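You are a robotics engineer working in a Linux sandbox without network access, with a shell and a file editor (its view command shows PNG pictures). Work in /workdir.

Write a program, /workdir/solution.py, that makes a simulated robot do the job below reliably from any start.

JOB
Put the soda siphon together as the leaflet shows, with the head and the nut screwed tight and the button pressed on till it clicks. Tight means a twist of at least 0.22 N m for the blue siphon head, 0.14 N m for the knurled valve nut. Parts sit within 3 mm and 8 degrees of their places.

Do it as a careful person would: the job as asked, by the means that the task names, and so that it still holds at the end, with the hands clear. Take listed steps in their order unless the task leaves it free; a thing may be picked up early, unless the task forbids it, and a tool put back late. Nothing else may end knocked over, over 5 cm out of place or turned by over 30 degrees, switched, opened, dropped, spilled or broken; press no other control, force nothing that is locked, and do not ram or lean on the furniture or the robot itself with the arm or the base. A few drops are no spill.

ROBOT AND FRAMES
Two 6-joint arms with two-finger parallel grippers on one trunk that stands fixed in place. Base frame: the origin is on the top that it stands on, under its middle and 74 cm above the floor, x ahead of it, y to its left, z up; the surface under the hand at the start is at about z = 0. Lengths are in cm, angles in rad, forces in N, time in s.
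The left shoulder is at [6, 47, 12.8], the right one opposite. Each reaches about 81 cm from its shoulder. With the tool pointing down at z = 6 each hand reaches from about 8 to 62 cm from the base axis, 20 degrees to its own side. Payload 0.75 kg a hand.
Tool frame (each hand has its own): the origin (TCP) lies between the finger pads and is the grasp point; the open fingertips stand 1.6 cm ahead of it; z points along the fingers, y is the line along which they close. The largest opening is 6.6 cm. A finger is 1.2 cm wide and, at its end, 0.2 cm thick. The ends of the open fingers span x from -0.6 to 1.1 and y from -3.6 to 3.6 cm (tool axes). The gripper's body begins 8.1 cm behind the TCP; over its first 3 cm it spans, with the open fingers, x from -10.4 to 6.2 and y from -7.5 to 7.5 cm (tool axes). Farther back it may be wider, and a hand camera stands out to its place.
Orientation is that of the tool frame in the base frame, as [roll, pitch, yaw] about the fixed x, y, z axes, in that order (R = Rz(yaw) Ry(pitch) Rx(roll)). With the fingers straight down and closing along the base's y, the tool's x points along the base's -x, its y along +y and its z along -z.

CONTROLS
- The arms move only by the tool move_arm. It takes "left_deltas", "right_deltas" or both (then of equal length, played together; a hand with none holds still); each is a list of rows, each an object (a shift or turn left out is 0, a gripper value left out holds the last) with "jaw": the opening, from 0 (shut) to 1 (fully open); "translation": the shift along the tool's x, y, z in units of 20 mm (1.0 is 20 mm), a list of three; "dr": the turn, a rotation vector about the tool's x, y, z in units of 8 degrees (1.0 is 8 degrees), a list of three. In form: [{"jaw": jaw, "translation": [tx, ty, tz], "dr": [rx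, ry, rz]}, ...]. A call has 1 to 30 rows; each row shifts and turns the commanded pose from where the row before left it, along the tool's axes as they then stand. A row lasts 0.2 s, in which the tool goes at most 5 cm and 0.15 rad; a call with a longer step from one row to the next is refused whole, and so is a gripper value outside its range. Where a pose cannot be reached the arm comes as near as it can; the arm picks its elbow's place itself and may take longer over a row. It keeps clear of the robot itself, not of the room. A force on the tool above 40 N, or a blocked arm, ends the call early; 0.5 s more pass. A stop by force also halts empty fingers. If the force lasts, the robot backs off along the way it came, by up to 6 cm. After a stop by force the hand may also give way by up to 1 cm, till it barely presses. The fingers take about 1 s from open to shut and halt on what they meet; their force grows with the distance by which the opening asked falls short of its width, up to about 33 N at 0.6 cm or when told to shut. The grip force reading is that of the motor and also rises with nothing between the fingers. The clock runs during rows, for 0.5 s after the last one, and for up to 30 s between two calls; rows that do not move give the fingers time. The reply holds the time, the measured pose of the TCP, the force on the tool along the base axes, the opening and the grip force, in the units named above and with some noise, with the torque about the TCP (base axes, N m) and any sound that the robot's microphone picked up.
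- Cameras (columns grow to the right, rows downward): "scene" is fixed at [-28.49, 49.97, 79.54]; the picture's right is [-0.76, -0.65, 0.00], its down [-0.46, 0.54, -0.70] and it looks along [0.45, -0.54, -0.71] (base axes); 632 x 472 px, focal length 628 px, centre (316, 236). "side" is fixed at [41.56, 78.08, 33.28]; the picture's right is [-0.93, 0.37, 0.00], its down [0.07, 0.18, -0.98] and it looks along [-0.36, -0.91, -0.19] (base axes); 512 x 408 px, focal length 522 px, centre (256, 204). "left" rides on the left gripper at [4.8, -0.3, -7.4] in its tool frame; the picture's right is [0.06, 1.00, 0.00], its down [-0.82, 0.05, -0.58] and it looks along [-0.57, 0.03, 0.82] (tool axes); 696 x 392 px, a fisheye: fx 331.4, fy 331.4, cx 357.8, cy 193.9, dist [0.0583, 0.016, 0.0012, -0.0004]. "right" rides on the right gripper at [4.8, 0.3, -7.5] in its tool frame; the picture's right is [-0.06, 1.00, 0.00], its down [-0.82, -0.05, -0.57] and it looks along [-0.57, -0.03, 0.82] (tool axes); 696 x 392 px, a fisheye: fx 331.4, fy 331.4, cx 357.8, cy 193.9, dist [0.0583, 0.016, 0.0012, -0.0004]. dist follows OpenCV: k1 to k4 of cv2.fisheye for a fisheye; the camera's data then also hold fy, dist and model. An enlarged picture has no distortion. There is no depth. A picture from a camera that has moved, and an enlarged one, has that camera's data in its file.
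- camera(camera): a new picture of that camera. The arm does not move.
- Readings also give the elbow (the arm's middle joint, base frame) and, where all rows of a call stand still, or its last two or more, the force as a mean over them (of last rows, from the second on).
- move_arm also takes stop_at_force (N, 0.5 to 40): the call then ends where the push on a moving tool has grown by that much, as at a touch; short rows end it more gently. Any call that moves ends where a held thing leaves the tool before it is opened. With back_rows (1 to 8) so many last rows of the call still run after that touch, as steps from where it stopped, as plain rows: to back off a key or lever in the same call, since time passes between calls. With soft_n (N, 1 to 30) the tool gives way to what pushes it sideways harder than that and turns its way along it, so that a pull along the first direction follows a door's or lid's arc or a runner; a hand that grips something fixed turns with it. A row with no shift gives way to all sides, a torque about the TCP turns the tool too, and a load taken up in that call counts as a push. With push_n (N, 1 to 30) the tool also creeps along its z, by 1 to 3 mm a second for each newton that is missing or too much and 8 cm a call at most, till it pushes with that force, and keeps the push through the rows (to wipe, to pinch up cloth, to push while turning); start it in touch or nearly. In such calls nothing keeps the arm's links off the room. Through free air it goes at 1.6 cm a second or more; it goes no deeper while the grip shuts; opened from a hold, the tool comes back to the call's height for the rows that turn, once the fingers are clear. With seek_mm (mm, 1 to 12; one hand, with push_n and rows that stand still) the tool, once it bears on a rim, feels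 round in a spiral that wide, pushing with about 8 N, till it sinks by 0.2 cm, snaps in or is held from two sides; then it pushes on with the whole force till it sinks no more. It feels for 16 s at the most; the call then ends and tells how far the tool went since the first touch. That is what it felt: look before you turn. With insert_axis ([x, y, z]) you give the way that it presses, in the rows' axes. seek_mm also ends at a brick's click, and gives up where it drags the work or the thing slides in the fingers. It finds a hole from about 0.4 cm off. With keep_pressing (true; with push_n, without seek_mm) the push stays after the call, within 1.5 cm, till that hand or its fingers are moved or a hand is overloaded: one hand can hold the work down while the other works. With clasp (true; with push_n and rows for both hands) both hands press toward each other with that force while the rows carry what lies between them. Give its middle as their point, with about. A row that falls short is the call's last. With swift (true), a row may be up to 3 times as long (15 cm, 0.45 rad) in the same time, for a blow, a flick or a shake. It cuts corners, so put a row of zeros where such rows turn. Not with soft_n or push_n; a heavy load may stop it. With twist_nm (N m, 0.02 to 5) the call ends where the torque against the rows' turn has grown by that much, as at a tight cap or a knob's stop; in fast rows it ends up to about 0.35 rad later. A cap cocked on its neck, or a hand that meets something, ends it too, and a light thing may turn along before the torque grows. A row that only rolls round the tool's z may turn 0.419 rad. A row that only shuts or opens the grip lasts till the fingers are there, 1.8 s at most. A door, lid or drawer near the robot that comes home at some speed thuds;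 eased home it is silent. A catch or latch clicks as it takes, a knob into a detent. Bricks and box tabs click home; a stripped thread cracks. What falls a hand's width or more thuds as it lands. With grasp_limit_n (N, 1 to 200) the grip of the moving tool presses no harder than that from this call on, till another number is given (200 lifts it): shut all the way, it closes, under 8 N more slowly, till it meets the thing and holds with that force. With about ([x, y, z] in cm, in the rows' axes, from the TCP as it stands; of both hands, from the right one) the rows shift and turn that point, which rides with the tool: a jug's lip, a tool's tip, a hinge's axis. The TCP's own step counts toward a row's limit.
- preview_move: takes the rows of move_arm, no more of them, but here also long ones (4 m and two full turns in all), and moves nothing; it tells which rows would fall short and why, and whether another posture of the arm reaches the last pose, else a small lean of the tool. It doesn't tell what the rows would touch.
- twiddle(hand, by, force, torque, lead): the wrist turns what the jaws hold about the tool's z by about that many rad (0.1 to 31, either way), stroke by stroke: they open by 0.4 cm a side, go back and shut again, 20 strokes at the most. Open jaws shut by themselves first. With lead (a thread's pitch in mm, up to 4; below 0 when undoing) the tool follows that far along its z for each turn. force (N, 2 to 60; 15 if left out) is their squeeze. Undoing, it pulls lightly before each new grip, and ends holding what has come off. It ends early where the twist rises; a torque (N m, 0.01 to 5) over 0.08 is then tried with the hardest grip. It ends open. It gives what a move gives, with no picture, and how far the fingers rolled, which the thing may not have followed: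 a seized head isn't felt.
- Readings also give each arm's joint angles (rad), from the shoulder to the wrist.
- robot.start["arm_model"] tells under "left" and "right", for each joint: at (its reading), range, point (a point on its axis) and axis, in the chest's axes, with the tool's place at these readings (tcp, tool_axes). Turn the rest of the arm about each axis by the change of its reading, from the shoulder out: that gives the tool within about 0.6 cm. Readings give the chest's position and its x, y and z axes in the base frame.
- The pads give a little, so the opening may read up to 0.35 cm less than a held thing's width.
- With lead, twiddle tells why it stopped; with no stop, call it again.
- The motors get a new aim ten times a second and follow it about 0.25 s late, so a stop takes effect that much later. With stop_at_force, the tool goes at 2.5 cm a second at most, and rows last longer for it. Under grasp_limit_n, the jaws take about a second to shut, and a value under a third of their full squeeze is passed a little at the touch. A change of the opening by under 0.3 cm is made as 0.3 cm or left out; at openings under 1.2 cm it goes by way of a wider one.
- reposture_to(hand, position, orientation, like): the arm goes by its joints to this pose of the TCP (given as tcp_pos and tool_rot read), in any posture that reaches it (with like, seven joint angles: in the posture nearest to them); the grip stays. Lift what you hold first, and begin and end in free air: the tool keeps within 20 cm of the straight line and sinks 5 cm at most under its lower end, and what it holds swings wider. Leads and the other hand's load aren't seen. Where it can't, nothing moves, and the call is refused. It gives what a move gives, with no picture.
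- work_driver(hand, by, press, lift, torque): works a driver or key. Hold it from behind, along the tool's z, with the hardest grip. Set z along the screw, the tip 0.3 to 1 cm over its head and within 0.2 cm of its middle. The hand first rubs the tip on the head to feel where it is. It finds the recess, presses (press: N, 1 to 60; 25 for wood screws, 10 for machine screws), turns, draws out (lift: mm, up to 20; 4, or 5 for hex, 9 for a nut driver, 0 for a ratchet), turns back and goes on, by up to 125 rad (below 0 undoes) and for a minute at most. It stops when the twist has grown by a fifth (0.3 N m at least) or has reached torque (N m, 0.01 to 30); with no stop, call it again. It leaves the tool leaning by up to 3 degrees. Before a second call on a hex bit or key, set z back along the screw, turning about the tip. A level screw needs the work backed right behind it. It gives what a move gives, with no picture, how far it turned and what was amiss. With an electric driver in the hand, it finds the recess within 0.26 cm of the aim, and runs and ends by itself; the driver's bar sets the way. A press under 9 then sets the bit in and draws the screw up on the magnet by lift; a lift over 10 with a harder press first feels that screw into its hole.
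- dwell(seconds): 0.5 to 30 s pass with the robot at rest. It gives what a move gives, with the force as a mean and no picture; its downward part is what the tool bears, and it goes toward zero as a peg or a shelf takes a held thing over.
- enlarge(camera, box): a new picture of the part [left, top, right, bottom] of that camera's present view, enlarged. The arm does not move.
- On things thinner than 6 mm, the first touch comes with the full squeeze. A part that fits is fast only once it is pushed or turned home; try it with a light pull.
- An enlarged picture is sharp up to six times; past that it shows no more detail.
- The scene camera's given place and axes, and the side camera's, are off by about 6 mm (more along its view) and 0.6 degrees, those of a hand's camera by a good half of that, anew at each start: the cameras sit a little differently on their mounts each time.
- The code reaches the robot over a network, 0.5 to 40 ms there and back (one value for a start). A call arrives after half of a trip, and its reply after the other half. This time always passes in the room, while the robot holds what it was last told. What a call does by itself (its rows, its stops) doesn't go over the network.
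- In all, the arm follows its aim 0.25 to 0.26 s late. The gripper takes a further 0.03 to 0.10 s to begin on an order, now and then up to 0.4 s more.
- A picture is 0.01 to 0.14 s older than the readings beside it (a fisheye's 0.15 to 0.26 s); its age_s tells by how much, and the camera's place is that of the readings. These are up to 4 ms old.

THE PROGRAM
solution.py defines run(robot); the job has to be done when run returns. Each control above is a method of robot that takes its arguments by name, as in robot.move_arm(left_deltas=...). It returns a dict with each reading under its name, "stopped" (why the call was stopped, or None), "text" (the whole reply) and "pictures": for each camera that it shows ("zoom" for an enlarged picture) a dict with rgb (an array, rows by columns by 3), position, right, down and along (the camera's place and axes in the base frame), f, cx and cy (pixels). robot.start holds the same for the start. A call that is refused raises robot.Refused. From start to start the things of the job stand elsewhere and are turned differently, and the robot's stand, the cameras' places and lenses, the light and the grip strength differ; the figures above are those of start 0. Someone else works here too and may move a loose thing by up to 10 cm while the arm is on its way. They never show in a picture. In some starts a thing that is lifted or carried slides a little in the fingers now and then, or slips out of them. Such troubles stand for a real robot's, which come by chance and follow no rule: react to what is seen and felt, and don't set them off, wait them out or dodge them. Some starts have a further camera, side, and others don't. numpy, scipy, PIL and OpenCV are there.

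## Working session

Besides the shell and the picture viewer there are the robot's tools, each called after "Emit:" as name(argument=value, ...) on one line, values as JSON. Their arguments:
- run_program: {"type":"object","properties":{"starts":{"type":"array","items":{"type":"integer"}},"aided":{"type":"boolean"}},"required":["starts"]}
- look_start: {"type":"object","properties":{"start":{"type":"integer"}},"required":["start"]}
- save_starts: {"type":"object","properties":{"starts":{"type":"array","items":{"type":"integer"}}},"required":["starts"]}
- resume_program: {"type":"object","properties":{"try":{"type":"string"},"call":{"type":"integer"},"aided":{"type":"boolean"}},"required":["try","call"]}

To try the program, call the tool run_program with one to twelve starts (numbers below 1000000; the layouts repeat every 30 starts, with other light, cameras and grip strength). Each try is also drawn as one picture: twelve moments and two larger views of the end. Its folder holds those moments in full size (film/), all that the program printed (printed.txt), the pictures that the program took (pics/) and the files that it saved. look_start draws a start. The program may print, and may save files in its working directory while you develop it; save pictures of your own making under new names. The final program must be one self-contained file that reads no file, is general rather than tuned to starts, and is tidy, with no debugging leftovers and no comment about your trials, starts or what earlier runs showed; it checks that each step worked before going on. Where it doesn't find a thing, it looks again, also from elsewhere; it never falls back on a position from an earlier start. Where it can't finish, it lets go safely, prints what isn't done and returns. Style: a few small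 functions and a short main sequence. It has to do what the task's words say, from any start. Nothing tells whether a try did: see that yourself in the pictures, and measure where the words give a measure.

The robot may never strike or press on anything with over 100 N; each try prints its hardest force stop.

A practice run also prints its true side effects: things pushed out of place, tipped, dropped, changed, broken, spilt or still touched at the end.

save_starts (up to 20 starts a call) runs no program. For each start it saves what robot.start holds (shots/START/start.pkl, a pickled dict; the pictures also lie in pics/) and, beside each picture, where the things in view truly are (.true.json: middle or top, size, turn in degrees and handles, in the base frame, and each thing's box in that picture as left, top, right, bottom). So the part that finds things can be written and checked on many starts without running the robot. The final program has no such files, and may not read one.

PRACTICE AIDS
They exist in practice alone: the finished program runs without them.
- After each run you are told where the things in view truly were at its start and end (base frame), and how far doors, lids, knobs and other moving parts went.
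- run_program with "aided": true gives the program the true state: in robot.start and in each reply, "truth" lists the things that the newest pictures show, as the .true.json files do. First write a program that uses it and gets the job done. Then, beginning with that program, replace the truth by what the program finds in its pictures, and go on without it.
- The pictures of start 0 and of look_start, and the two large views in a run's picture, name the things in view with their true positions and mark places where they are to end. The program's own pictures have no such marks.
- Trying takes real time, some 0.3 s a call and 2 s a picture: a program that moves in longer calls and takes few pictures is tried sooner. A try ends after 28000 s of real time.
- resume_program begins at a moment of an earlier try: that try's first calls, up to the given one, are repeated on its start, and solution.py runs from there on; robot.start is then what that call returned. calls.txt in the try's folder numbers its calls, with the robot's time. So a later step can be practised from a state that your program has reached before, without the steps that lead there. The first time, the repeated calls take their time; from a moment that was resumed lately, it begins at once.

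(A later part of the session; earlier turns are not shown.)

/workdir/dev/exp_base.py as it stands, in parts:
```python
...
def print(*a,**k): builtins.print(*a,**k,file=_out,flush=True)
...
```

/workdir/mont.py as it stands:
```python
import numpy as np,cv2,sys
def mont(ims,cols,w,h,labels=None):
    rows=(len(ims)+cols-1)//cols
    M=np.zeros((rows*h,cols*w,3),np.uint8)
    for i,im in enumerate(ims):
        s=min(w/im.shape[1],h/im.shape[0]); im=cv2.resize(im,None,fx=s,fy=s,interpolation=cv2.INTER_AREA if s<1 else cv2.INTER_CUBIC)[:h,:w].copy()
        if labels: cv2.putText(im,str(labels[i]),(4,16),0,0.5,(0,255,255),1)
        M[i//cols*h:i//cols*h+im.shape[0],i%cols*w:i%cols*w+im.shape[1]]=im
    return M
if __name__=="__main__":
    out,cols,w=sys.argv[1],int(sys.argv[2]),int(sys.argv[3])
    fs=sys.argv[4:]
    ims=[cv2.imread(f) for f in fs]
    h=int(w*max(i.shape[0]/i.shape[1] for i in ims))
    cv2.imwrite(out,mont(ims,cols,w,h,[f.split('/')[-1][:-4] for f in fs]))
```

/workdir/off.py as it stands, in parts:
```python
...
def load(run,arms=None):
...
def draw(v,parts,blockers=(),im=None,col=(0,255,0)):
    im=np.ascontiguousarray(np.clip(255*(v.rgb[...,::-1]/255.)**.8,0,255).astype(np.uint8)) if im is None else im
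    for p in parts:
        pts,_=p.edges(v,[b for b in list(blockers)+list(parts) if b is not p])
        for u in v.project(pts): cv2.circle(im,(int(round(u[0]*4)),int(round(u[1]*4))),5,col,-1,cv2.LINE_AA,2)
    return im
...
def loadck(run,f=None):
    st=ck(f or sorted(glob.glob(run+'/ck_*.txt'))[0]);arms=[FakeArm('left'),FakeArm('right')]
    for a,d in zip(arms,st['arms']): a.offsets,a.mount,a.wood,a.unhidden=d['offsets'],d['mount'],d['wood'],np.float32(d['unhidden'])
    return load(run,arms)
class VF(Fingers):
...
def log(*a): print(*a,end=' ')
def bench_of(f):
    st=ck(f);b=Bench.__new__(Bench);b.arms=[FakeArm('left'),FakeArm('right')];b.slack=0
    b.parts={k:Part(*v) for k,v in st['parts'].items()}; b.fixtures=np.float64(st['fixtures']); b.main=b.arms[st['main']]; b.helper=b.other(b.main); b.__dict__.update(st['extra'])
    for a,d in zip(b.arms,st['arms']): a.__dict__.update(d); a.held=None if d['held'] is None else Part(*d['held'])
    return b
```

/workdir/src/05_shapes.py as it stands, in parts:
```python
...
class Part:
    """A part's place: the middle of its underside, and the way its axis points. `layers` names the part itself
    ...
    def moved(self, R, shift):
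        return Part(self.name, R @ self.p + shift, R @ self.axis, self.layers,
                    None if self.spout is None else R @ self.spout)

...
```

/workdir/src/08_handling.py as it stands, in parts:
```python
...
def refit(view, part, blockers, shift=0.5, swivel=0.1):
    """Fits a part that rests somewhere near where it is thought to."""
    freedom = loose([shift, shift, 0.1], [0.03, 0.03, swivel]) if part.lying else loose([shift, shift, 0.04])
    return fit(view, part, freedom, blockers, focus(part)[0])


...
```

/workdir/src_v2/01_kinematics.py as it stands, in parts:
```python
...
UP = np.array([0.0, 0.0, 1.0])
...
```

Emit:
run_program(starts=[70,71,72,73,74,86], aided=true)

```text
start 70: the program ran to its end; ended at 354 s after 167 calls; force stops 3, the hardest at 40 N; side effects: none; picture: runs/026_start70/film.png
truly, at the start (base frame, cm): steel siphon bottle middle [10.3, -12.1, 8.8], turned 137.0 degrees; dip tube middle [21.0, 22.2, 9.2], turned -90.0 degrees; red neck seal middle [10.7, 18.5, 0.5], turned 39.0 degrees; brass valve pin middle [21.0, 15.8, 6.4], turned -90.0 degrees; blue siphon head middle [15.9, -30.5, 1.6], turned -61.0 degrees; knurled valve nut middle [24.0, 0.0, 0.9], turned -95.0 degrees; red thumb button middle [28.0, -14.2, 0.8], turned 72.0 degrees
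truly, at the end (base frame, cm): steel siphon bottle middle [10.1, -12.2, 8.8], turned 136.0 degrees; dip tube middle [21.0, 22.2, 9.2], turned -90.0 degrees; red neck seal middle [10.7, 18.5, 0.5], turned 39.0 degrees; brass valve pin middle [21.0, 15.8, 6.4], turned -90.0 degrees; blue siphon head middle [15.9, -30.5, 1.6], turned -61.0 degrees; knurled valve nut middle [24.0, 0.0, 0.9], turned -95.0 degrees; red thumb button middle [28.0, -14.2, 0.8], turned 72.0 degrees; leaflet middle [44.2, 5.3, 13.3], turned -89.0 degrees
the bottle is no longer where it was
the bottle is no longer where it was
the left arm was stopped: stopped in row 3 (left hand): the force on the tool passed its limit at 40 N (the readings are from after the stop); the commanded pose is now the measured one
the left arm was stopped: stopped in row 2 (left hand): the force on the tool passed its limit at 40 N (the readings are from after the stop); the commanded pose is now the measured one
the bottle is no longer where it was
the bottle is no longer where it was
the bottle is no longer where it was
the bottle is no longer where it was
Not done: bottle, tube, seal, head, pin, nut, button

start 71: the program ran to its end; ended at 1027 s after 655 calls; force stops 0; side effects: none; picture: runs/026_start71/film.png
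truly, at the start (base frame, cm): steel siphon bottle middle [21.8, -6.1, 8.8], turned -165.0 degrees; dip tube middle [21.0, 32.2, 9.2], turned -90.0 degrees; red neck seal middle [14.7, 31.1, 0.5], turned -95.0 degrees; brass valve pin middle [21.0, 25.8, 6.4], turned -90.0 degrees; blue siphon head middle [0.6, -23.7, 1.6], turned 172.0 degrees; knurled valve nut middle [18.5, 8.0, 0.9], turned -101.0 degrees; red thumb button middle [30.3, -16.9, 0.8], turned 56.0 degrees; leaflet middle [45.1, 3.4, 13.3], turned -90.0 degrees
truly, at the end (base frame, cm): steel siphon bottle middle [4.3, 23.8, 8.8], turned 127.0 degrees; dip tube middle [4.3, 23.8, 10.3], turned -174.0 degrees; red neck seal middle [4.4, 23.9, 18.3], turned -164.0 degrees; blue siphon head middle [6.1, 23.5, 19.3], turned -9.0 degrees; knurled valve nut middle [4.3, 23.8, 22.3], turned -10.0 degrees; red thumb button middle [4.3, 23.8, 24.7], turned -12.0 degrees; leaflet middle [45.1, 3.4, 13.3], turned -90.0 degrees
the seal is no longer where it was
the head does not get tight
The siphon is put together.

start 72: the program ran to its end; ended at 203 s after 115 calls; force stops 0; side effects: none; picture: runs/026_start72/film.png
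truly, at the start (base frame, cm): steel siphon bottle middle [7.1, 14.7, 8.8], turned 134.0 degrees; dip tube middle [21.0, 32.2, 9.2], turned -90.0 degrees; red neck seal middle [2.3, 26.9, 0.5], turned 6.0 degrees; brass valve pin middle [21.0, 25.8, 6.4], turned -90.0 degrees; blue siphon head middle [24.9, 14.4, 1.6], turned 96.0 degrees; knurled valve nut middle [14.7, -14.6, 0.9], turned -165.0 degrees; red thumb button middle [18.4, -8.3, 0.8], turned -20.0 degrees
truly, at the end (base frame, cm): steel siphon bottle middle [7.1, 14.7, 8.8], turned 134.0 degrees; dip tube middle [7.2, 14.7, 10.3], turned -111.0 degrees; red neck seal middle [2.2, 26.8, 0.5], turned 6.0 degrees; brass valve pin middle [21.0, 25.8, 6.4], turned -90.0 degrees; blue siphon head middle [24.9, 14.4, 1.6], turned 96.0 degrees; knurled valve nut middle [14.7, -14.6, 0.9], turned -165.0 degrees; red thumb button middle [18.4, -8.3, 0.8], turned -20.0 degrees
the fingers missed the seal
un
    while undone and persist(bench, undone[0]):
                     ~~~~~~~^^^^^^^^^^^^^^^^^^
  File "solution.py", line 1718, in persist
    checkpoint(bench, name + str(attempt))
    ~~~~~~~~~~^^^^^^^^^^^^^^^^^^^^^^^^^^^^
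  File "solution.py", line 1802, in checkpoint
    open(f'ck_{tag}.txt','w').write(f'N0={n}\nCK='+repr(base64.b64encode(zlib.compress(pickle.dumps(st))).decode())+'\n')
                                                                                       ~~~~~~~~~~~~^^^^
_pickle.PicklingError: Can't pickle <class '<run_path>.Arm'>: import of module '<run_path>' failed

start 73: the program ran to its end; ended at 538 s after 348 calls; force stops 0; side effects: sif seal on the floor; picture: runs/026_start73/film.png
truly, at the start (base frame, cm): steel siphon bottle middle [30.0, -16.0, 8.8], turned 144.0 degrees; dip tube middle [14.0, -27.2, 9.2], turned 90.0 degrees; red neck seal middle [18.7, -13.6, 0.5], turned -174.0 degrees; brass valve pin middle [14.0, -20.8, 6.4], turned 90.0 degrees; blue siphon head middle [14.7, 10.1, 1.6], turned -30.0 degrees; knurled valve nut middle [4.0, 22.5, 0.9], turned -144.0 degrees; red thumb button middle [25.1, 25.3, 0.8], turned 96.0 degrees
truly, at the end (base frame, cm): steel siphon bottle middle [27.5, -22.8, 8.8], turned 141.0 degrees; dip tube middle [27.5, -22.8, 10.3], turned 93.0 degrees; red neck seal middle [4.3, -84.1, -72.6], turned 155.0 degrees; brass valve pin middle [14.0, -20.8, 6.4], turned 90.0 degrees; blue siphon head middle [14.7, 10.1, 1.6], turned -30.0 degrees; knurled valve nut middle [4.0, 22.5, 0.9], turned -144.0 degrees; red thumb button middle [25.1, 25.3, 0.8], turned 96.0 degrees
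the seal is not home
the seal is no longer where it was
the seal is not home
neither arm has room to move the seal
neither arm has room to move the seal
neither arm has room to move the seal
neither arm has room to move the seal
neither arm has room to move the seal
Not done: seal, head, pin, nut, button

start 74: the program ran to its end; ended at 318 s after 191 calls; force stops 0; side effects: none; picture: runs/026_start74/film.png
truly, at the start (base frame, cm): steel siphon bottle middle [28.0, 5.7, 8.8], turned 123.0 degrees; dip tube middle [21.0, 22.2, 9.2], turned -90.0 degrees; red neck seal middle [12.9, 31.1, 0.5], turned 114.0 degrees; brass valve pin middle [21.0, 15.8, 6.4], turned -90.0 degrees; blue siphon head middle [17.6, -15.2, 1.6], turned -62.0 degrees; knurled valve nut middle [17.6, -24.9, 0.9], turned -122.0 degrees; red thumb button middle [-0.2, -17.6, 0.8], turned 145.0 degrees; leaflet middle [48.7, -13.3, 13.3], turned -88.0 degrees
truly, at the end (base frame, cm): steel siphon bottle middle [6.8, 13.8, 8.8], turned 97.0 degrees; dip tube middle [6.7, 13.8, 10.3], turned -74.0 degrees; red neck seal middle [5.7, 24.2, 0.5], turned 105.0 degrees; brass valve pin middle [21.0, 15.8, 6.4], turned -90.0 degrees; blue siphon head middle [17.6, -15.2, 1.6], turned -62.0 degrees; knurled valve nut middle [17.6, -24.9, 0.9], turned -122.0 degrees; red thumb button middle [-0.2, -17.6, 0.8], turned 145.0 degrees; leaflet middle [48.7, -13.3, 13.3], turned -88.0 degrees
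the seal is no longer where it was
the fingers missed the seal
un
    while undone and persist(bench, undone[0]):
                     ~~~~~~~^^^^^^^^^^^^^^^^^^
  File "solution.py", line 1718, in persist
    checkpoint(bench, name + str(attempt))
    ~~~~~~~~~~^^^^^^^^^^^^^^^^^^^^^^^^^^^^
  File "solution.py", line 1802, in checkpoint
    open(f'ck_{tag}.txt','w').write(f'N0={n}\nCK='+repr(base64.b64encode(zlib.compress(pickle.dumps(st))).decode())+'\n')
                                                                                       ~~~~~~~~~~~~^^^^
_pickle.PicklingError: Can't pickle <class '<run_path>.Arm'>: import of module '<run_path>' failed

start 86: the program ran to its end; ended at 397 s after 229 calls; force stops 0; side effects: none; picture: runs/026_start86/film.png
truly, at the start (base frame, cm): steel siphon bottle middle [7.3, 24.6, 8.8], turned -90.0 degrees; dip tube middle [21.0, 22.2, 9.2], turned -90.0 degrees; red neck seal middle [23.1, 3.9, 0.5], turned -39.0 degrees; brass valve pin middle [21.0, 15.8, 6.4], turned -90.0 degrees; blue siphon head middle [8.9, -32.7, 1.6], turned -92.0 degrees; knurled valve nut middle [11.7, 8.4, 0.9], turned -72.0 degrees; red thumb button middle [8.5, -13.3, 0.8], turned 82.0 degrees; leaflet middle [45.1, -16.2, 13.3], turned -79.0 degrees
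truly, at the end (base frame, cm): steel siphon bottle middle [3.3, 17.8, 8.8], turned -99.0 degrees; dip tube middle [3.3, 17.8, 10.3], turned -107.0 degrees; red neck seal middle [23.3, 3.9, 0.5], turned -40.0 degrees; brass valve pin middle [21.0, 15.8, 6.4], turned -90.0 degrees; blue siphon head middle [8.9, -32.7, 1.6], turned -92.0 degrees; knurled valve nut middle [11.7, 8.4, 0.9], turned -72.0 degrees; red thumb button middle [8.5, -13.3, 0.8], turned 82.0 degrees; leaflet middle [45.1, -16.2, 13.3], turned -79.0 degrees
the left arm was stopped: stopped in row 7 (left hand): the held thing left the tool; the commanded pose is now the measured one
the fingers missed the seal
un
    while undone and persist(bench, undone[0]):
                     ~~~~~~~^^^^^^^^^^^^^^^^^^
  File "solution.py", line 1718, in persist
    checkpoint(bench, name + str(attempt))
    ~~~~~~~~~~^^^^^^^^^^^^^^^^^^^^^^^^^^^^
  File "solution.py", line 1802, in checkpoint
    open(f'ck_{tag}.txt','w').write(f'N0={n}\nCK='+repr(base64.b64encode(zlib.compress(pickle.dumps(st))).decode())+'\n')
                                                                                       ~~~~~~~~~~~~^^^^
_pickle.PicklingError: Can't pickle <class '<run_path>.Arm'>: import of module '<run_path>' failed
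```

```bash
cd /workdir; f(){ sed -e 's/lag \[[^]]*\]//; s/np.float64//g; s/ er \[[^]]*\]//' | cut -c1-${1:-200}; }; for r in 72 74 86; do echo == $r; awk '/CHECKPOINT seal0/,0' runs/026_start$r/out.txt | grep -vE "^  |Trace|CHECK|press" | f 170| head -16; done; echo == 73;  awk '/CHECKPOINT seal0/,0' runs/026_start73/out.txt | grep -vE "^  |Trace|CHECK|press|^find" | f 190 | head -48
```

```text
== 72
find seal 103 [ 3.   27.    0.45] [((0.61), (0.0)), ((0.32), (1.6)), ((0.31), (1.6))]
found seal [ 2.5  26.94 -0.01] [0. 0. 1.] 0.61 terr [ 0.2   0.04 -0.06] tilt 0
pick seal 106 left -4.1 0 [ 2.32 27.01 -0.06] [-0.18  0.07 -0.05] 0.75 terr [ 0.02  0.11 -0.11] tilt 0
pick seal 109 left -4.1 0 [ 2.32 27.03 -0.09] [-0.18  0.09 -0.08] 0.8 terr [ 0.02  0.13 -0.14] tilt 0
[111] at grip p [ 2.31 27.    1.67] e [-0.01 -0.03 -0.05]  F [-2.7, -7.7, -3.6] M [-0.33, 0.12, -0.06] o 6.57 0.0
TROUBLE 112 the fingers missed the seal {'bottle': ([7.1, 14.7, 8.8], 0), 'tube': ([7.2, 14.7, 10.3], 0), 'seal': ([2.3, 26.8, 0.5], 0), 'pin': ([21.0, 25.8, 6.4], 0), 'h
_pickle.PicklingError: Can't pickle <class '<run_path>.Arm'>: import of module '<run_path>' failed

wall 209 s cpu 25 s
== 74
find seal 132 [12.5  30.5   0.45] [((0.75), (0.0)), ((0.33), (1.5)), ((0.31), (1.6))]
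found seal [12.73 30.91 -0.04] [0. 0. 1.] 0.75 terr [-0.17 -0.19 -0.09] tilt 0
pick seal 135 left -0.55 0 [12.76 30.96 -0.09] [ 0.03  0.06 -0.05] 0.81 terr [-0.14 -0.14 -0.14] tilt 0
pick seal 138 left -0.55 0 [12.55 30.59 -0.04] [-0.18 -0.32  0.01] 0.11 terr [ 6.85  6.49 -0.09] tilt 0
TROUBLE 138 the seal is no longer where it was {'bottle': ([6.7, 16.7, 8.8], 0), 'tube': ([6.8, 16.7, 10.3], 0), 'seal': ([5.7, 24.1, 0.5], 0), 'pin': ([21.0, 15.8, 6.4],
find seal 142 [12.73 30.91  0.41] [((0.4), (1.6)), ((0.39), (1.6)), ((0.38), (1.6))]
find seal 146 [12.73 30.91  0.41] [((0.15), (1.6)), ((0.14), (1.5)), ((0.13), (1.6))]
find seal 147 [ 5.93 24.51  0.  ] [((0.62), (0.0)), ((0.42), (1.6)), ((0.42), (1.6))]
found seal [ 5.45 23.81 -0.03] [0. 0. 1.] 0.62 terr [-0.25 -0.29 -0.08] tilt 0
find bottle 151 [ 6.49 16.31 17.58] [((0.55), (0.0))]
found bottle [ 6.48 16.5  -0.06] [0. 0. 1.] 0.55 terr [-0.22 -0.2  -0.11] tilt 0
move bottle left ((-1.5551244711009469), 0) [ 6.5 13.5 17.2] [-1.56 33.5  17.2   0.    0.  ]
pick bottle 154 left -1.56 0 [ 6.56 16.52  0.  ] [0.08 0.02 0.06] 0.6 terr [-0.14 -0.18 -0.05] tilt 0
pick bottle 157 left -1.56 0 [ 6.58 16.52 -0.  ] [0.1  0.02 0.06] 0.6 terr [-0.12 -0.18 -0.05] tilt 0
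[159] at grip p [ 6.6  16.51 17.11] e [ 0.02 -0.01 -0.09]  F [0.4, 11.6, -5.9] M [-0.37, -0.08, -0.03] o 6.6 0.0
[160] gripped p [ 6.5  16.48 17.11] e [-0.07 -0.04 -0.09]  F [-0.6, 8.6, -1.6] M [-0.42, -0.09, -0.02] o 3.45 30.1
== 86
find seal 217 [22.    4.    0.45] [((0.59), (0.0)), ((0.45), (1.5)), ((0.43), (1.6))]
found seal [22.2   4.11 -0.03] [0. 0. 1.] 0.59 terr [-0.9   0.21 -0.08] tilt 0
pick seal 220 left -1.21 0 [22.21  4.13 -0.08] [ 0.01  0.02 -0.05] 0.66 terr [-0.89  0.23 -0.13] tilt 0
pick seal 223 left -1.21 0 [22.24  4.15 -0.07] [ 0.05  0.04 -0.04] 0.64 terr [-0.86  0.25 -0.12] tilt 0
[225] at grip p [22.22  4.17  1.69] e [-0.02  0.03 -0.03]  F [-7.0, 16.9, 0.7] M [-0.29, -0.17, 0.04] o 6.61 0.0
TROUBLE 226 the fingers missed the seal {'bottle': ([3.3, 17.8, 8.8], 0), 'tube': ([3.3, 17.8, 10.3], 0), 'seal': ([23.3, 3.9, 0.5], 0), 'pin': ([21.0, 15.8, 6.4], 0), 'h
_pickle.PicklingError: Can't pickle <class '<run_path>.Arm'>: import of module '<run_path>' failed

wall 386 s cpu 33 s
== 73
found seal [ 18.58 -13.46  -0.02] [0. 0. 1.] 0.69 terr [-0.12  0.14 -0.07] tilt 0
pick seal 135 right 1.68 0 [ 18.46 -13.46  -0.08] [-0.12 -0.01 -0.06] 0.83 terr [-0.24  0.14 -0.13] tilt 0
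pick seal 138 right 1.68 0 [ 18.47 -13.46  -0.08] [-0.11 -0.   -0.06] 0.83 terr [-0.23  0.14 -0.13] tilt 0
[139] at grip p [ 18.43 -13.39   1.73] e [-0.04  0.07  0.01]  F [2.0, 3.0, 6.6] M [-0.44, 0.12, 0.04] o 6.59 0.0
[140] gripped p [ 18.56 -13.37   1.7 ] e [ 0.09  0.09 -0.02]  F [2.3, 2.4, 8.3] M [-0.06, 0.17, -0.01] o 2.28 33.2
[141] lifted p [ 18.4  -13.37   4.58] e [-0.07  0.08 -0.14]  F [-0.4, -2.5, -11.3] M [0.4, -0.22, 0.07] o 2.27 33.4
held seal 144 [-0.77  0.06  3.32] [ 0.14  0.   -0.99] was [0.09 0.   1.78] [-0.01 -0.   -1.  ] 0.34 0.5 terr [-0.    0.99 -1.61] tilt 0
stack 145 [ 27.21 -22.59  -0.  ] [-0.1  -0.17 -0.  ] 0.54 terr [-0.29  0.21 -0.05] tilt 0 [('tube', (1.56), 1.5, 0)] 141.0
[150] above p [ 27.19 -22.91  23.2 ] e [ 0.02 -0.02  0.04]  F [3.2, 2.9, 6.1] M [0.05, 0.07, 0.0] o 2.27 33.3
bears at 18.29 [19.8, 21.1] 8 [-0.3 -0.5 11.7]
[160] HEARD thud
stack 164 [ 27.25 -22.58   0.04] [ 0.09 -0.08  0.04] 0.53 terr [-0.25  0.22 -0.01] tilt 0 [('seal', (18.29), 0.0, 0)] 141.0
tamp seal miss -0.54 [0.0, 0.9] 0 [-1.7  8.2 -8.3]
tamp seal miss -0.54 [0.0, 0.9] 0 [-1.7  8.2 -8.3]
tamp seal miss -0.54 [0.0, 0.9] 0 [-1.7  8.2 -8.3]
TROUBLE 174 the seal is not home {'bottle': ([27.5, -22.8, 8.8], 0), 'tube': ([27.5, -22.8, 10.3], 0), 'seal': ([25.8, -14.6, 0.5], 0), 'pin': ([14.0, -20.8, 6.4], 0), 'head': ([14.7, 10.1, 
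found seal [ 24.6  -14.08   1.49] [ 0.69 -0.73  0.  ] 0.44 terr [-0.89  0.2   0.99] tilt 0
move seal right ((2.3303395444699615), -0.65) [24.83 -8.96  2.3 ] [ 1.11 42.45  2.3  -0.99 -0.65]
pick seal 182 right 2.33 -0.65 [ 24.55 -13.49   1.49] [-0.05  0.58  0.  ] 0.29 terr [-0.94  0.78  0.98] tilt 0
TROUBLE 182 the seal is no longer where it was {'bottle': ([27.5, -22.8, 8.8], 0), 'tube': ([27.5, -22.8, 10.3], 0), 'seal': ([25.8, -14.6, 0.5], 0), 'pin': ([14.0, -20.8, 6.4], 0), 'head': 
found seal [ 25.54 -14.35  -0.06] [0. 0. 1.] 0.85 terr [-0.26  0.25 -0.11] tilt 0
move seal right ((1.8169804976968555), -0.55) [ 24.74 -10.03   1.85] [ 1.1  41.44  1.85  0.   -0.55]
pick seal 189 right 1.82 -0.55 [ 25.52 -14.49  -0.09] [-0.02 -0.14 -0.03] 0.88 terr [-0.28  0.11 -0.14] tilt 0
pick seal 192 right 1.82 -0.55 [ 25.51 -14.47  -0.1 ] [-0.03 -0.12 -0.04] 0.89 terr [-0.29  0.13 -0.15] tilt 0
[193] at grip p [ 25.43 -13.9    1.83] e [0.04 0.06 0.03]  F [1.0, 5.6, 5.6] M [-0.38, 0.17, -0.19] o 6.59 0.1
[194] gripped p [ 25.42 -14.02   1.64] e [ 0.03 -0.06 -0.16]  F [1.8, 6.2, 6.5] M [-0.09, 0.2, -0.13] o 2.28 32.9
[195] lifted p [ 25.45 -13.92   4.75] e [ 0.07  0.04 -0.05]  F [-1.4, -3.6, -8.3] M [0.45, -0.16, 0.13] o 2.27 32.4
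[202] put p [24.72 -9.95  1.7 ] e [-0.01  0.08  0.18]  F [3.0, 3.8, 7.2] M [-0.28, 0.1, -0.03] o 2.27 33.2
found seal [ 24.43 -10.44  -0.04] [0. 0. 1.] 0.78 terr [-0.17  0.16 -0.09] tilt 0
pick seal 212 right 1.26 0 [ 24.31 -10.33  -0.09] [-0.12  0.11 -0.04] 0.87 terr [-0.29  0.27 -0.14] tilt 0
pick seal 215 right 1.26 0 [ 24.34 -10.36  -0.08] [-0.09  0.08 -0.04] 0.86 terr [-0.26  0.24 -0.13] tilt 0
[217] at grip p [ 24.4  -10.37   1.75] e [ 0.06 -0.01  0.03]  F [-6.3, -15.5, 1.8] M [0.37, -0.23, 0.0] o 6.59 0.2
[218] gripped p [ 24.41 -10.33   1.75] e [0.07 0.03 0.03]  F [-1.7, -7.3, 5.7] M [0.24, -0.15, -0.03] o 2.27 33.8
[219] lifted p [ 24.2  -10.31   4.61] e [-0.14  0.05 -0.11]  F [-1.1, -3.0, -10.2] M [0.38, -0.28, 0.02] o 2.25 33.1
held seal 222 [-0.85  0.08  3.32] [ 0.15  0.01 -0.99] was [0.05 0.   1.83] [ 0. -0. -1.] 0.36 0.5 terr [ 0.02  1.06 -1.63] tilt 0
stack 223 [ 27.21 -22.57   0.02] [-0.04  0.02  0.02] 0.53 terr [-0.29  0.23 -0.03] tilt 0 [('tube', (1.56), 1.5, 0)] 141.0
[228] above p [ 27.19 -22.94  23.16] e [ 0.02 -0.02 -0.02]  F [0.2, 1.2, 3.2] M [0.31, -0.34, 0.02] o 2.25 32.9
bears at 17.51 [19.0, 20.5] 8 [-0.3 -0.5 10.9]
[239] HEARD thud, thud, thud, thud
stack 243 [ 27.22 -22.56   0.04] [-0.02 -0.08  0.04] 0.55 terr [-0.28  0.24 -0.01] tilt 0 [('seal', (17.51), -74.6, 90)] 141.0
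tamp seal miss -0.63 [-74.6, -70.7] 90 [-23.2 -61.3 -81.4]
tamp seal miss -0.63 [-74.6, -70.7] 90 [-23.2 -61.3 -81.4]
tamp seal miss -0.63 [-74.6, -70.7] 90 [-23.2 -61.3 -81.4]
TROUBLE 255 the seal is not home {'bottle': ([27.5, -22.8, 8.8], 0), 'tube': ([27.5, -22.8, 10.3], 0), 'seal': ([4.3, -84.1, -72.6], 90), 'pin': ([14.0, -20.8, 6.4], 0), 'head': ([14.7, 10.1
found seal [24.31 25.4  -0.  ] [0. 0. 1.] 0.56 terr [ 20.01 109.5   73.05] tilt 90
TROUBLE 331 neither arm has room to move the seal {'bottle': ([27.5, -22.8, 8.8], 0), 'tube': ([27.5, -22.8, 10.3], 0), 'seal': ([4.3, -84.1, -72.6], 90), 'pin': ([14.0, -20.8, 6.4], 0), 'he
found seal [24.66 25.53  0.  ] [0. 0. 1.] 0.43 terr [ 20.36 109.63  73.05] tilt 90
TROUBLE 335 neither arm has room to move the seal {'bottle': ([27.5, -22.8, 8.8], 0), 'tube': ([27.5, -22.8, 10.3], 0), 'seal': ([4.3, -84.1, -72.6], 90), 'pin': ([14.0, -20.8, 6.4], 0), 'he
```

```bash
cd /workdir; cat > t22.py <<'E'
from off import *
import re
ims=[]
for run in ('026_start73','026_start71','025_start64','025_start65'):
    arms,views,truth=loadck('runs/'+run)
    for l in open(f'runs/{run}/out.txt'):
        if l.startswith('held seal'):
            n=int(l.split()[2]); v=[v for v in views if v.n==n][0]; print(l[:150].strip(),v.opening)
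            p,R=v.tool; part=Part('seal',[0,0,1.75],-UP).moved(R,p)
            ims.append(draw(v,[part],[VF(v)])); break
cv2.imwrite('v/a.png',mont(ims,4,360,360))
E
python3 t22.py;  f(){ sed -e 's/lag \[[^]]*\]//; s/np.float64//g; s/ er \[[^]]*\]//' | cut -c1-${1:-200}; }; cat runs/026_start70/out.txt | grep -vE "^  |Trace|CHECK|press" | f 170 | head -24;  awk '/CHECKPOINT bottle0/,/CHECKPOINT tube0/' runs/026_start86/out.txt | grep -vE "^  |Trace|CHECK|press|^find|at grip" | f 170| head -24
```

```text
held seal 144 [-0.77  0.06  3.32] [ 0.14  0.   -0.99] was [0.09 0.   1.78] [-0.01 -0.   -1.  ] 0.34 0.5 terr [-0.    0.99 -1.61] tilt 0 2.27
held seal 155 [ 0.06 -0.09  1.87] [ 0.04  0.   -1.  ] was [0.13 0.   1.85] [-0. -0. -1.] 0.36 0.38 terr [-0.05 -0.25 -0.23] tilt 0 2.31
held seal 163 [-0.2   0.06  1.96] [ 0.01 -0.   -1.  ] was [0.03 0.   1.8 ] [ 0. -0. -1.] 0.65 terr [ 0.13  0.12 -0.33] tilt 1 2.71
held seal 159 [-0.09  0.12  1.87] [ 0.03  0.   -1.  ] was [-0.03  0.    1.65] [ 0. -0. -1.] 0.71 terr [ 0.16  0.14 -0.28] tilt 0 2.69
find head 63 [ 17.  -28.5   3.3] [((0.76), (1.9)), ((0.42), (1.8)), ((0.35), (1.9))]
found head [ 18.18 -27.53   3.25] [-0.88 -0.38 -0.3 ] 0.76 terr [-0.61  1.73  0.65] tilt 105
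find bottle 67 [ 10.5 -12.   16. ] [((0.84), (0.0))]
found bottle [ 10.49 -11.81  -0.02] [0. 0. 1.] 0.84 terr [ 0.19  0.29 -0.07] tilt 0
move bottle left ((-1.4946822682308816), 0.3) [27.25 33.16 17.31] [-0.58 25.36 17.31  0.    0.3 ]
pick bottle 71 left -1.49 0.3 [ 10.68 -12.2    0.13] [ 0.2  -0.39  0.15] 0.52 terr [ 0.38 -0.1   0.08] tilt 0
pick bottle 74 left -1.49 0.3 [ 10.82 -12.36   0.  ] [ 0.34 -0.55  0.02] 0.35 terr [ 0.52 -0.26 -0.05] tilt 0
TROUBLE 74 the bottle is no longer where it was {'bottle': ([10.3, -12.1, 8.8], 0), 'tube': ([21.0, 22.2, 9.2], 0), 'seal': ([10.7, 18.5, 0.5], 0), 'pin': ([21.0, 15.8, 6
find bottle 80 [ 10.49 -11.81  15.98] [((0.83), (0.0))]
found bottle [ 10.49 -11.81  -0.05] [0. 0. 1.] 0.83 terr [ 0.19  0.29 -0.1 ] tilt 0
move bottle left ((-1.4945248595717062), 0.3) [27.25 33.16 17.31] [-0.58 25.36 17.31  0.    0.3 ]
pick bottle 84 left -1.49 0.3 [ 10.69 -12.07   0.16] [ 0.2  -0.26  0.21] 0.74 terr [0.39 0.03 0.11] tilt 0
pick bottle 87 left -1.49 0.3 [ 10.8  -12.4   -0.02] [ 0.31 -0.58  0.02] 0.36 terr [ 0.5  -0.3  -0.07] tilt 0
TROUBLE 87 the bottle is no longer where it was {'bottle': ([10.3, -12.1, 8.8], 0), 'tube': ([21.0, 22.2, 9.2], 0), 'seal': ([10.7, 18.5, 0.5], 0), 'pin': ([21.0, 15.8, 6
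find bottle 93 [ 10.49 -11.81  15.95] [((0.83), (0.0))]
found bottle [ 10.55 -11.77  -0.02] [0. 0. 1.] 0.83 terr [ 0.25  0.33 -0.07] tilt 0
move bottle left ((-1.4935296646385803), 0.3) [27.25 33.16 17.31] [-0.58 25.36 17.31  0.    0.3 ]
pick bottle 97 left -1.49 0.3 [ 10.69 -12.17   0.11] [ 0.14 -0.4   0.12] 0.47 terr [ 0.39 -0.07  0.06] tilt 0
pick bottle 100 left -1.49 0.3 [ 10.66 -12.13   0.22] [ 0.11 -0.36  0.23] 0.59 terr [ 0.36 -0.03  0.17] tilt 0
[104] at grip p [ 10.8  -11.77  17.57] e [0.16 0.07 0.04]  F [1.8, -33.1, 7.1] M [0.0, -0.02, 0.01] o 6.61 0.0
[105] gripped p [ 10.81 -11.71  17.58] e [0.17 0.13 0.06]  F [1.4, -22.7, 2.0] M [-0.3, 0.1, -0.01] o 3.48 26.4
[106] lifted p [ 10.49 -12.05  20.98] e [-0.15 -0.22  0.46]  F [-1.1, 34.3, -17.8] M [-0.32, -0.12, 0.06] o 3.48 25.9
[107] STOPPED stopped in row 3 (left hand): the force on the tool passed its limit at 40 N (the readings are from after the stop); the commanded pose is now the measured 
TROUBLE 107 the left arm was stopped: stopped in row 3 (left hand): the force on the tool passed its limit at 40 N (the readings are from after the stop); the commanded p
found head [ 11.04 -31.11   3.  ] [-0.95  0.12 -0.28] 0.75 terr [-1.01  1.98  0.48] tilt 105
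found bottle [ 5.98 24.82 -0.04] [0. 0. 1.] 0.56 terr [-1.32  0.22 -0.09] tilt 0
move bottle left ((-1.5718131996470275), 0) [ 2.  18.  17.2] [-1.71 29.27 17.2   0.    0.  ]
pick bottle 71 left -1.57 0 [ 6.09 24.77 -0.21] [ 0.11 -0.05 -0.17] 0.75 terr [-1.21  0.17 -0.26] tilt 0
pick bottle 74 left -1.57 0 [ 6.08 24.8  -0.22] [ 0.1  -0.02 -0.18] 0.67 terr [-1.22  0.2  -0.27] tilt 0
[76] gripped p [ 6.07 24.76 16.91] e [-0.01 -0.04 -0.07]  F [0.2, -1.1, 10.7] M [0.39, 0.04, 0.0] o 3.47 33.0
[77] lifted p [ 6.23 24.69 20.  ] e [ 0.15 -0.11  0.02]  F [-0.1, -1.9, -15.4] M [-0.38, -0.13, -0.03] o 3.47 33.2
[78] STOPPED stopped in row 7 (left hand): the held thing left the tool; the commanded pose is now the measured one
TROUBLE 78 the left arm was stopped: stopped in row 7 (left hand): the held thing left the tool; the commanded pose is now the measured one {'bottle': ([6.2, 21.9, 8.8], 
found head [ 11.11 -31.13   2.97] [-0.96  0.12 -0.26] 0.78 terr [-0.96  1.96  0.53] tilt 105
found bottle [ 4.9  22.07 -0.06] [0. 0. 1.] 0.57 terr [-1.3   0.17 -0.11] tilt 0
move bottle left ((-1.614826077536095), 0) [ 2.  18.  17.2] [-1.71 29.27 17.2   0.    0.  ]
pick bottle 162 left -1.61 0 [ 4.95 22.07 -0.21] [ 0.05 -0.   -0.15] 0.71 terr [-1.25  0.17 -0.26] tilt 0
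pick bottle 165 left -1.61 0 [ 4.97 22.08 -0.23] [ 0.07  0.01 -0.16] 0.67 terr [-1.23  0.18 -0.28] tilt 0
[168] gripped p [ 4.95 22.11 16.88] e [-0.02  0.04 -0.09]  F [0.2, -13.9, 5.6] M [0.44, 0.0, -0.01] o 3.47 33.2
[169] lifted p [ 4.91 22.02 19.92] e [-0.06 -0.06 -0.05]  F [0.6, -1.2, -15.3] M [-0.41, 0.14, 0.0] o 3.47 33.2
[174] put p [ 1.99 17.97 17.  ] e [-0.01 -0.03 -0.16]  F [0.8, -1.9, 3.1] M [0.33, 0.05, -0.01] o 3.47 33.5
found bottle [ 2.11 18.01 -0.03] [0. 0. 1.] 0.56 terr [-1.19  0.21 -0.08] tilt 0
```

View /workdir/v/a.png

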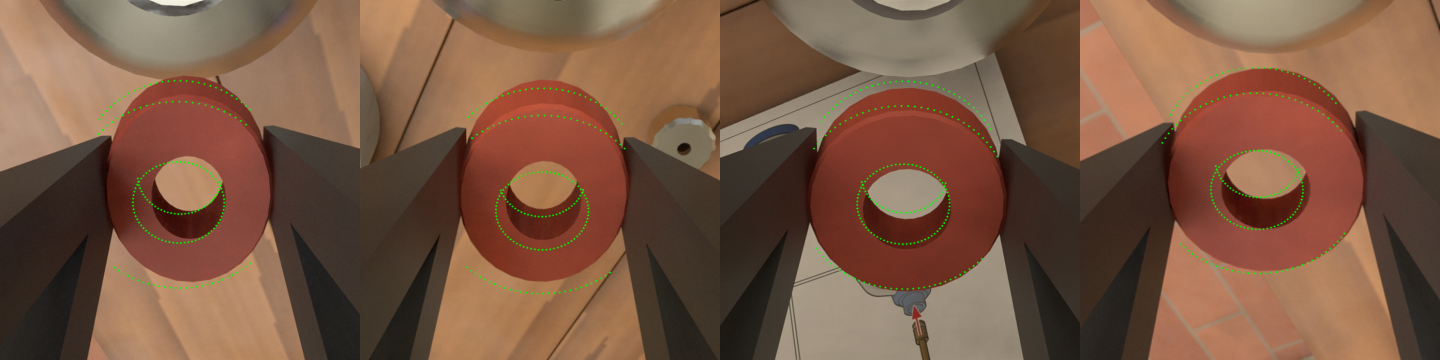

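```bash
cd /workdir; cat > t23.py <<'E'
from off import *
import re
ims=[]
arms,views,truth=loadck('runs/026_start70')
for n in (71,74,87):
    v=[v for v in views if v.n==n][0]; part=Part('bottle',[10.6,-12.0,0]); f=refit(v,part,[VF(v)],.4); print(n,f.p,f.quality,v.c)
    ims.append(draw(v,[f],[VF(v)]))
arms,views,truth=loadck('runs/026_start86')
for v in views:
    if 78<v.n<100 and not v.fisheye and len(ims)<8:
        part=Part('bottle',[4.95,22.07,0]); f=refit(v,part,[VF(v)],.7); print(v.n,f.p,f.quality,v.c); ims.append(draw(v,[f],[VF(v)]))
cv2.imwrite('v/a.png',mont(ims,4,330,330))
rows=[]
for run in glob.glob('runs/02[256]_*'):
    for n,k,r in pickle.load(open(run+'/log.pkl','rb')):
        for s in('left','right'):
            if s+'_deltas' in k and len(k[s+'_deltas'])>4: rows.append((r[s+'_joint angles'][3],np.linalg.norm(r[s+'_force']),3.3<r[s+'_opening']<3.6 and r[s+'_tcp_pos'][2]<21.5))
rows=np.array(rows)
for a in np.arange(.5,2,.15):
    print('%.2f'%a,[ (int(m.sum()),int(rows[m,1].max(initial=0))) for m in ((rows[:,0]>=a)&(rows[:,0]<a+.15)&(rows[:,2]==b) for b in(0,1))],end='; ')
E
python3 t23.py; f(){ sed -e 's/lag \[[^]]*\]//; s/np.float64//g; s/ er \[[^]]*\]//' | cut -c1-${1:-200}; }; echo; grep -E "^find bottle" runs/026_start86/out.txt | f 100 | head -14; grep -m2 -A1 "chest position" <(python3 -c "
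import pickle;print(pickle.load(open('runs/026_start86/log.pkl','rb'))[0][2]['text'])") | head -2;  awk '/CHECKPOINT head_on/,/CHECKPOINT pin0/' runs/026_start71/out.txt | grep -E "twist|TROUB|tamp|^stack" | grep -v "push 8 " | sed -e 's/^stack \([0-9]*\).*\(\[(.*\)/stack \1 \2/' | f 120 | awk 'NR<8 || NR%3==0' | head -40
```

```text
71 [ 10.68 -12.18   0.16] 0.5759988456550242 [ 9.15 -3.79 27.15]
74 [ 10.68 -12.13   0.23] 0.5732481297921245 [ 9.58 -4.95 24.76]
87 [ 10.67 -12.13   0.25] 0.679817396494188 [ 9.78 -4.78 24.86]
87 [ 4.95 22.07  0.  ] 0.0 [  7.75 -30.2   21.65]
92 [ 4.91 22.12 -0.01] 0.7533545177582364 [ 3.41 25.03 34.14]
96 [ 4.83 22.05 -0.02] 0.7087530644359249 [ 9.01 17.56 34.  ]
0.50 [(4, 11), (2, 38)]; 0.65 [(16, 33), (1, 31)]; 0.80 [(71, 30), (0, 0)]; 0.95 [(50, 27), (2, 31)]; 1.10 [(138, 26), (1, 21)]; 1.25 [(81, 23), (1, 14)]; 1.40 [(279, 22), (2, 15)]; 1.55 [(342, 19), (3, 19)]; 1.70 [(337, 22), (4, 17)]; 1.85 [(336, 24), (34, 18)]; 
find bottle 68 [ 6. 25. 16.] [((0.56), (0.0))]
find bottle 92 [ 2.69 18.47 16.  ] [((0.11), (0.0))]
find bottle 96 [ 2.69 18.47 16.  ] [((0.12), (0.0))]
find bottle 100 [ 2.69 18.47 16.  ] [((0.12), (0.0))]
find bottle 159 [ 4.5 22.  16. ] [((0.57), (0.0))]
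find bottle 181 [ 2.04 17.99 16.  ] [((0.56), (0.0))]
chest position: [-0.0, 0.01, 12.8]
chest axes: [[1.0, 0.0, 0.0], [0.0, 1.0, 0.0], [0.0, 0.0, 1.0]]
stack 265 [('head', (16.64), 16.6, 0)] 170.0
stack 283 [('head', (16.37), 16.4, 0)] 164.0
stack 299 [('head', (16.18), 16.2, 0)] 157.0
[305] twist 0.40 [ 5.29 17.94 15.98] j5 1.12 tilt 0.5 push 14.0 F [-2.1, -12.4, 26.0] M 0.04 lag 0.11 o 4.68
[306] twist 0.40 [ 5.25 17.97 15.94] j5 0.72 tilt 0.7 push 14.0 F [-0.8, -12.6, 23.8] M 0.05 lag 0.13 o 4.68
[307] twist 0.40 [ 5.18 17.98 15.94] j5 0.32 tilt 1.0 push 14.0 F [-1.2, -14.6, 25.6] M 0.01 lag 0.13 o 4.68
[308] twist 0.40 [ 5.17 18.   15.91] j5 -0.08 tilt 1.0 push 14.0 F [-1.2, -10.4, 22.1] M 0.05 lag 0.14 o 4.68
[310] twist 0.40 [ 5.19 18.01 15.86] j5 -0.88 tilt 0.9 push 14.0 F [-2.5, -6.2, 19.3] M 0.02 lag 0.14 o 4.68
[313] twist 0.20 [ 5.34 18.27 15.48] j5 -1.87 tilt 0.4 push 15.5 F [-0.8, -5.5, 25.3] M 0.29 lag 0.25 o 4.68
[327] twist 0.20 [ 5.29 18.63 15.5 ] j5 1.37 tilt 0.4 push 15.5 F [-1.7, -4.2, 21.2] M 0.29 lag 0.28 o 4.68
[338] twist 0.20 [ 5.21 19.12 15.66] j5 0.77 tilt 0.4 push 15.5 F [1.5, -5.2, 18.9] M 0.19 lag 0.15 o 4.68
[352] twist 0.40 [ 5.22 19.54 15.73] j5 0.16 tilt 0.5 push 14.0 F [0.2, -4.9, 17.6] M 0.18 lag 0.13 o 4.68
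[366] twist 0.40 [ 5.18 19.68 15.76] j5 2.37 tilt 0.1 push 14.0 F [-0.3, -9.8, 20.4] M 0.21 lag 0.19 o 4.68
stack 374 [('head', 16.0, 16.0, 0)] -8.0
TROUBLE 385 the head does not get tight {'bottle': ([5.0, 20.7, 8.8], 0), 'tube': ([5.0, 20.7, 10.3], 0), 'seal': ([4.9,
[395] twist 0.20 [ 5.11 20.98 15.52] j5 1.27 tilt 0.7 push 15.5 F [0.9, -7.8, 23.3] M 0.26 lag 0.21 o 4.68
[407] twist 0.40 [ 5.18 21.52 15.58] j5 0.45 tilt 0.7 push 14.0 F [0.8, 0.3, 15.7] M 0.09 lag 0.08 o 4.68
[420] twist 0.40 [ 5.16 21.73 15.8 ] j5 2.38 tilt 0.5 push 14.0 F [-1.1, -11.3, 23.3] M 0.28 lag 0.22 o 4.66
stack 428 [('head', 16.0, 16.0, 0)] 174.0
```

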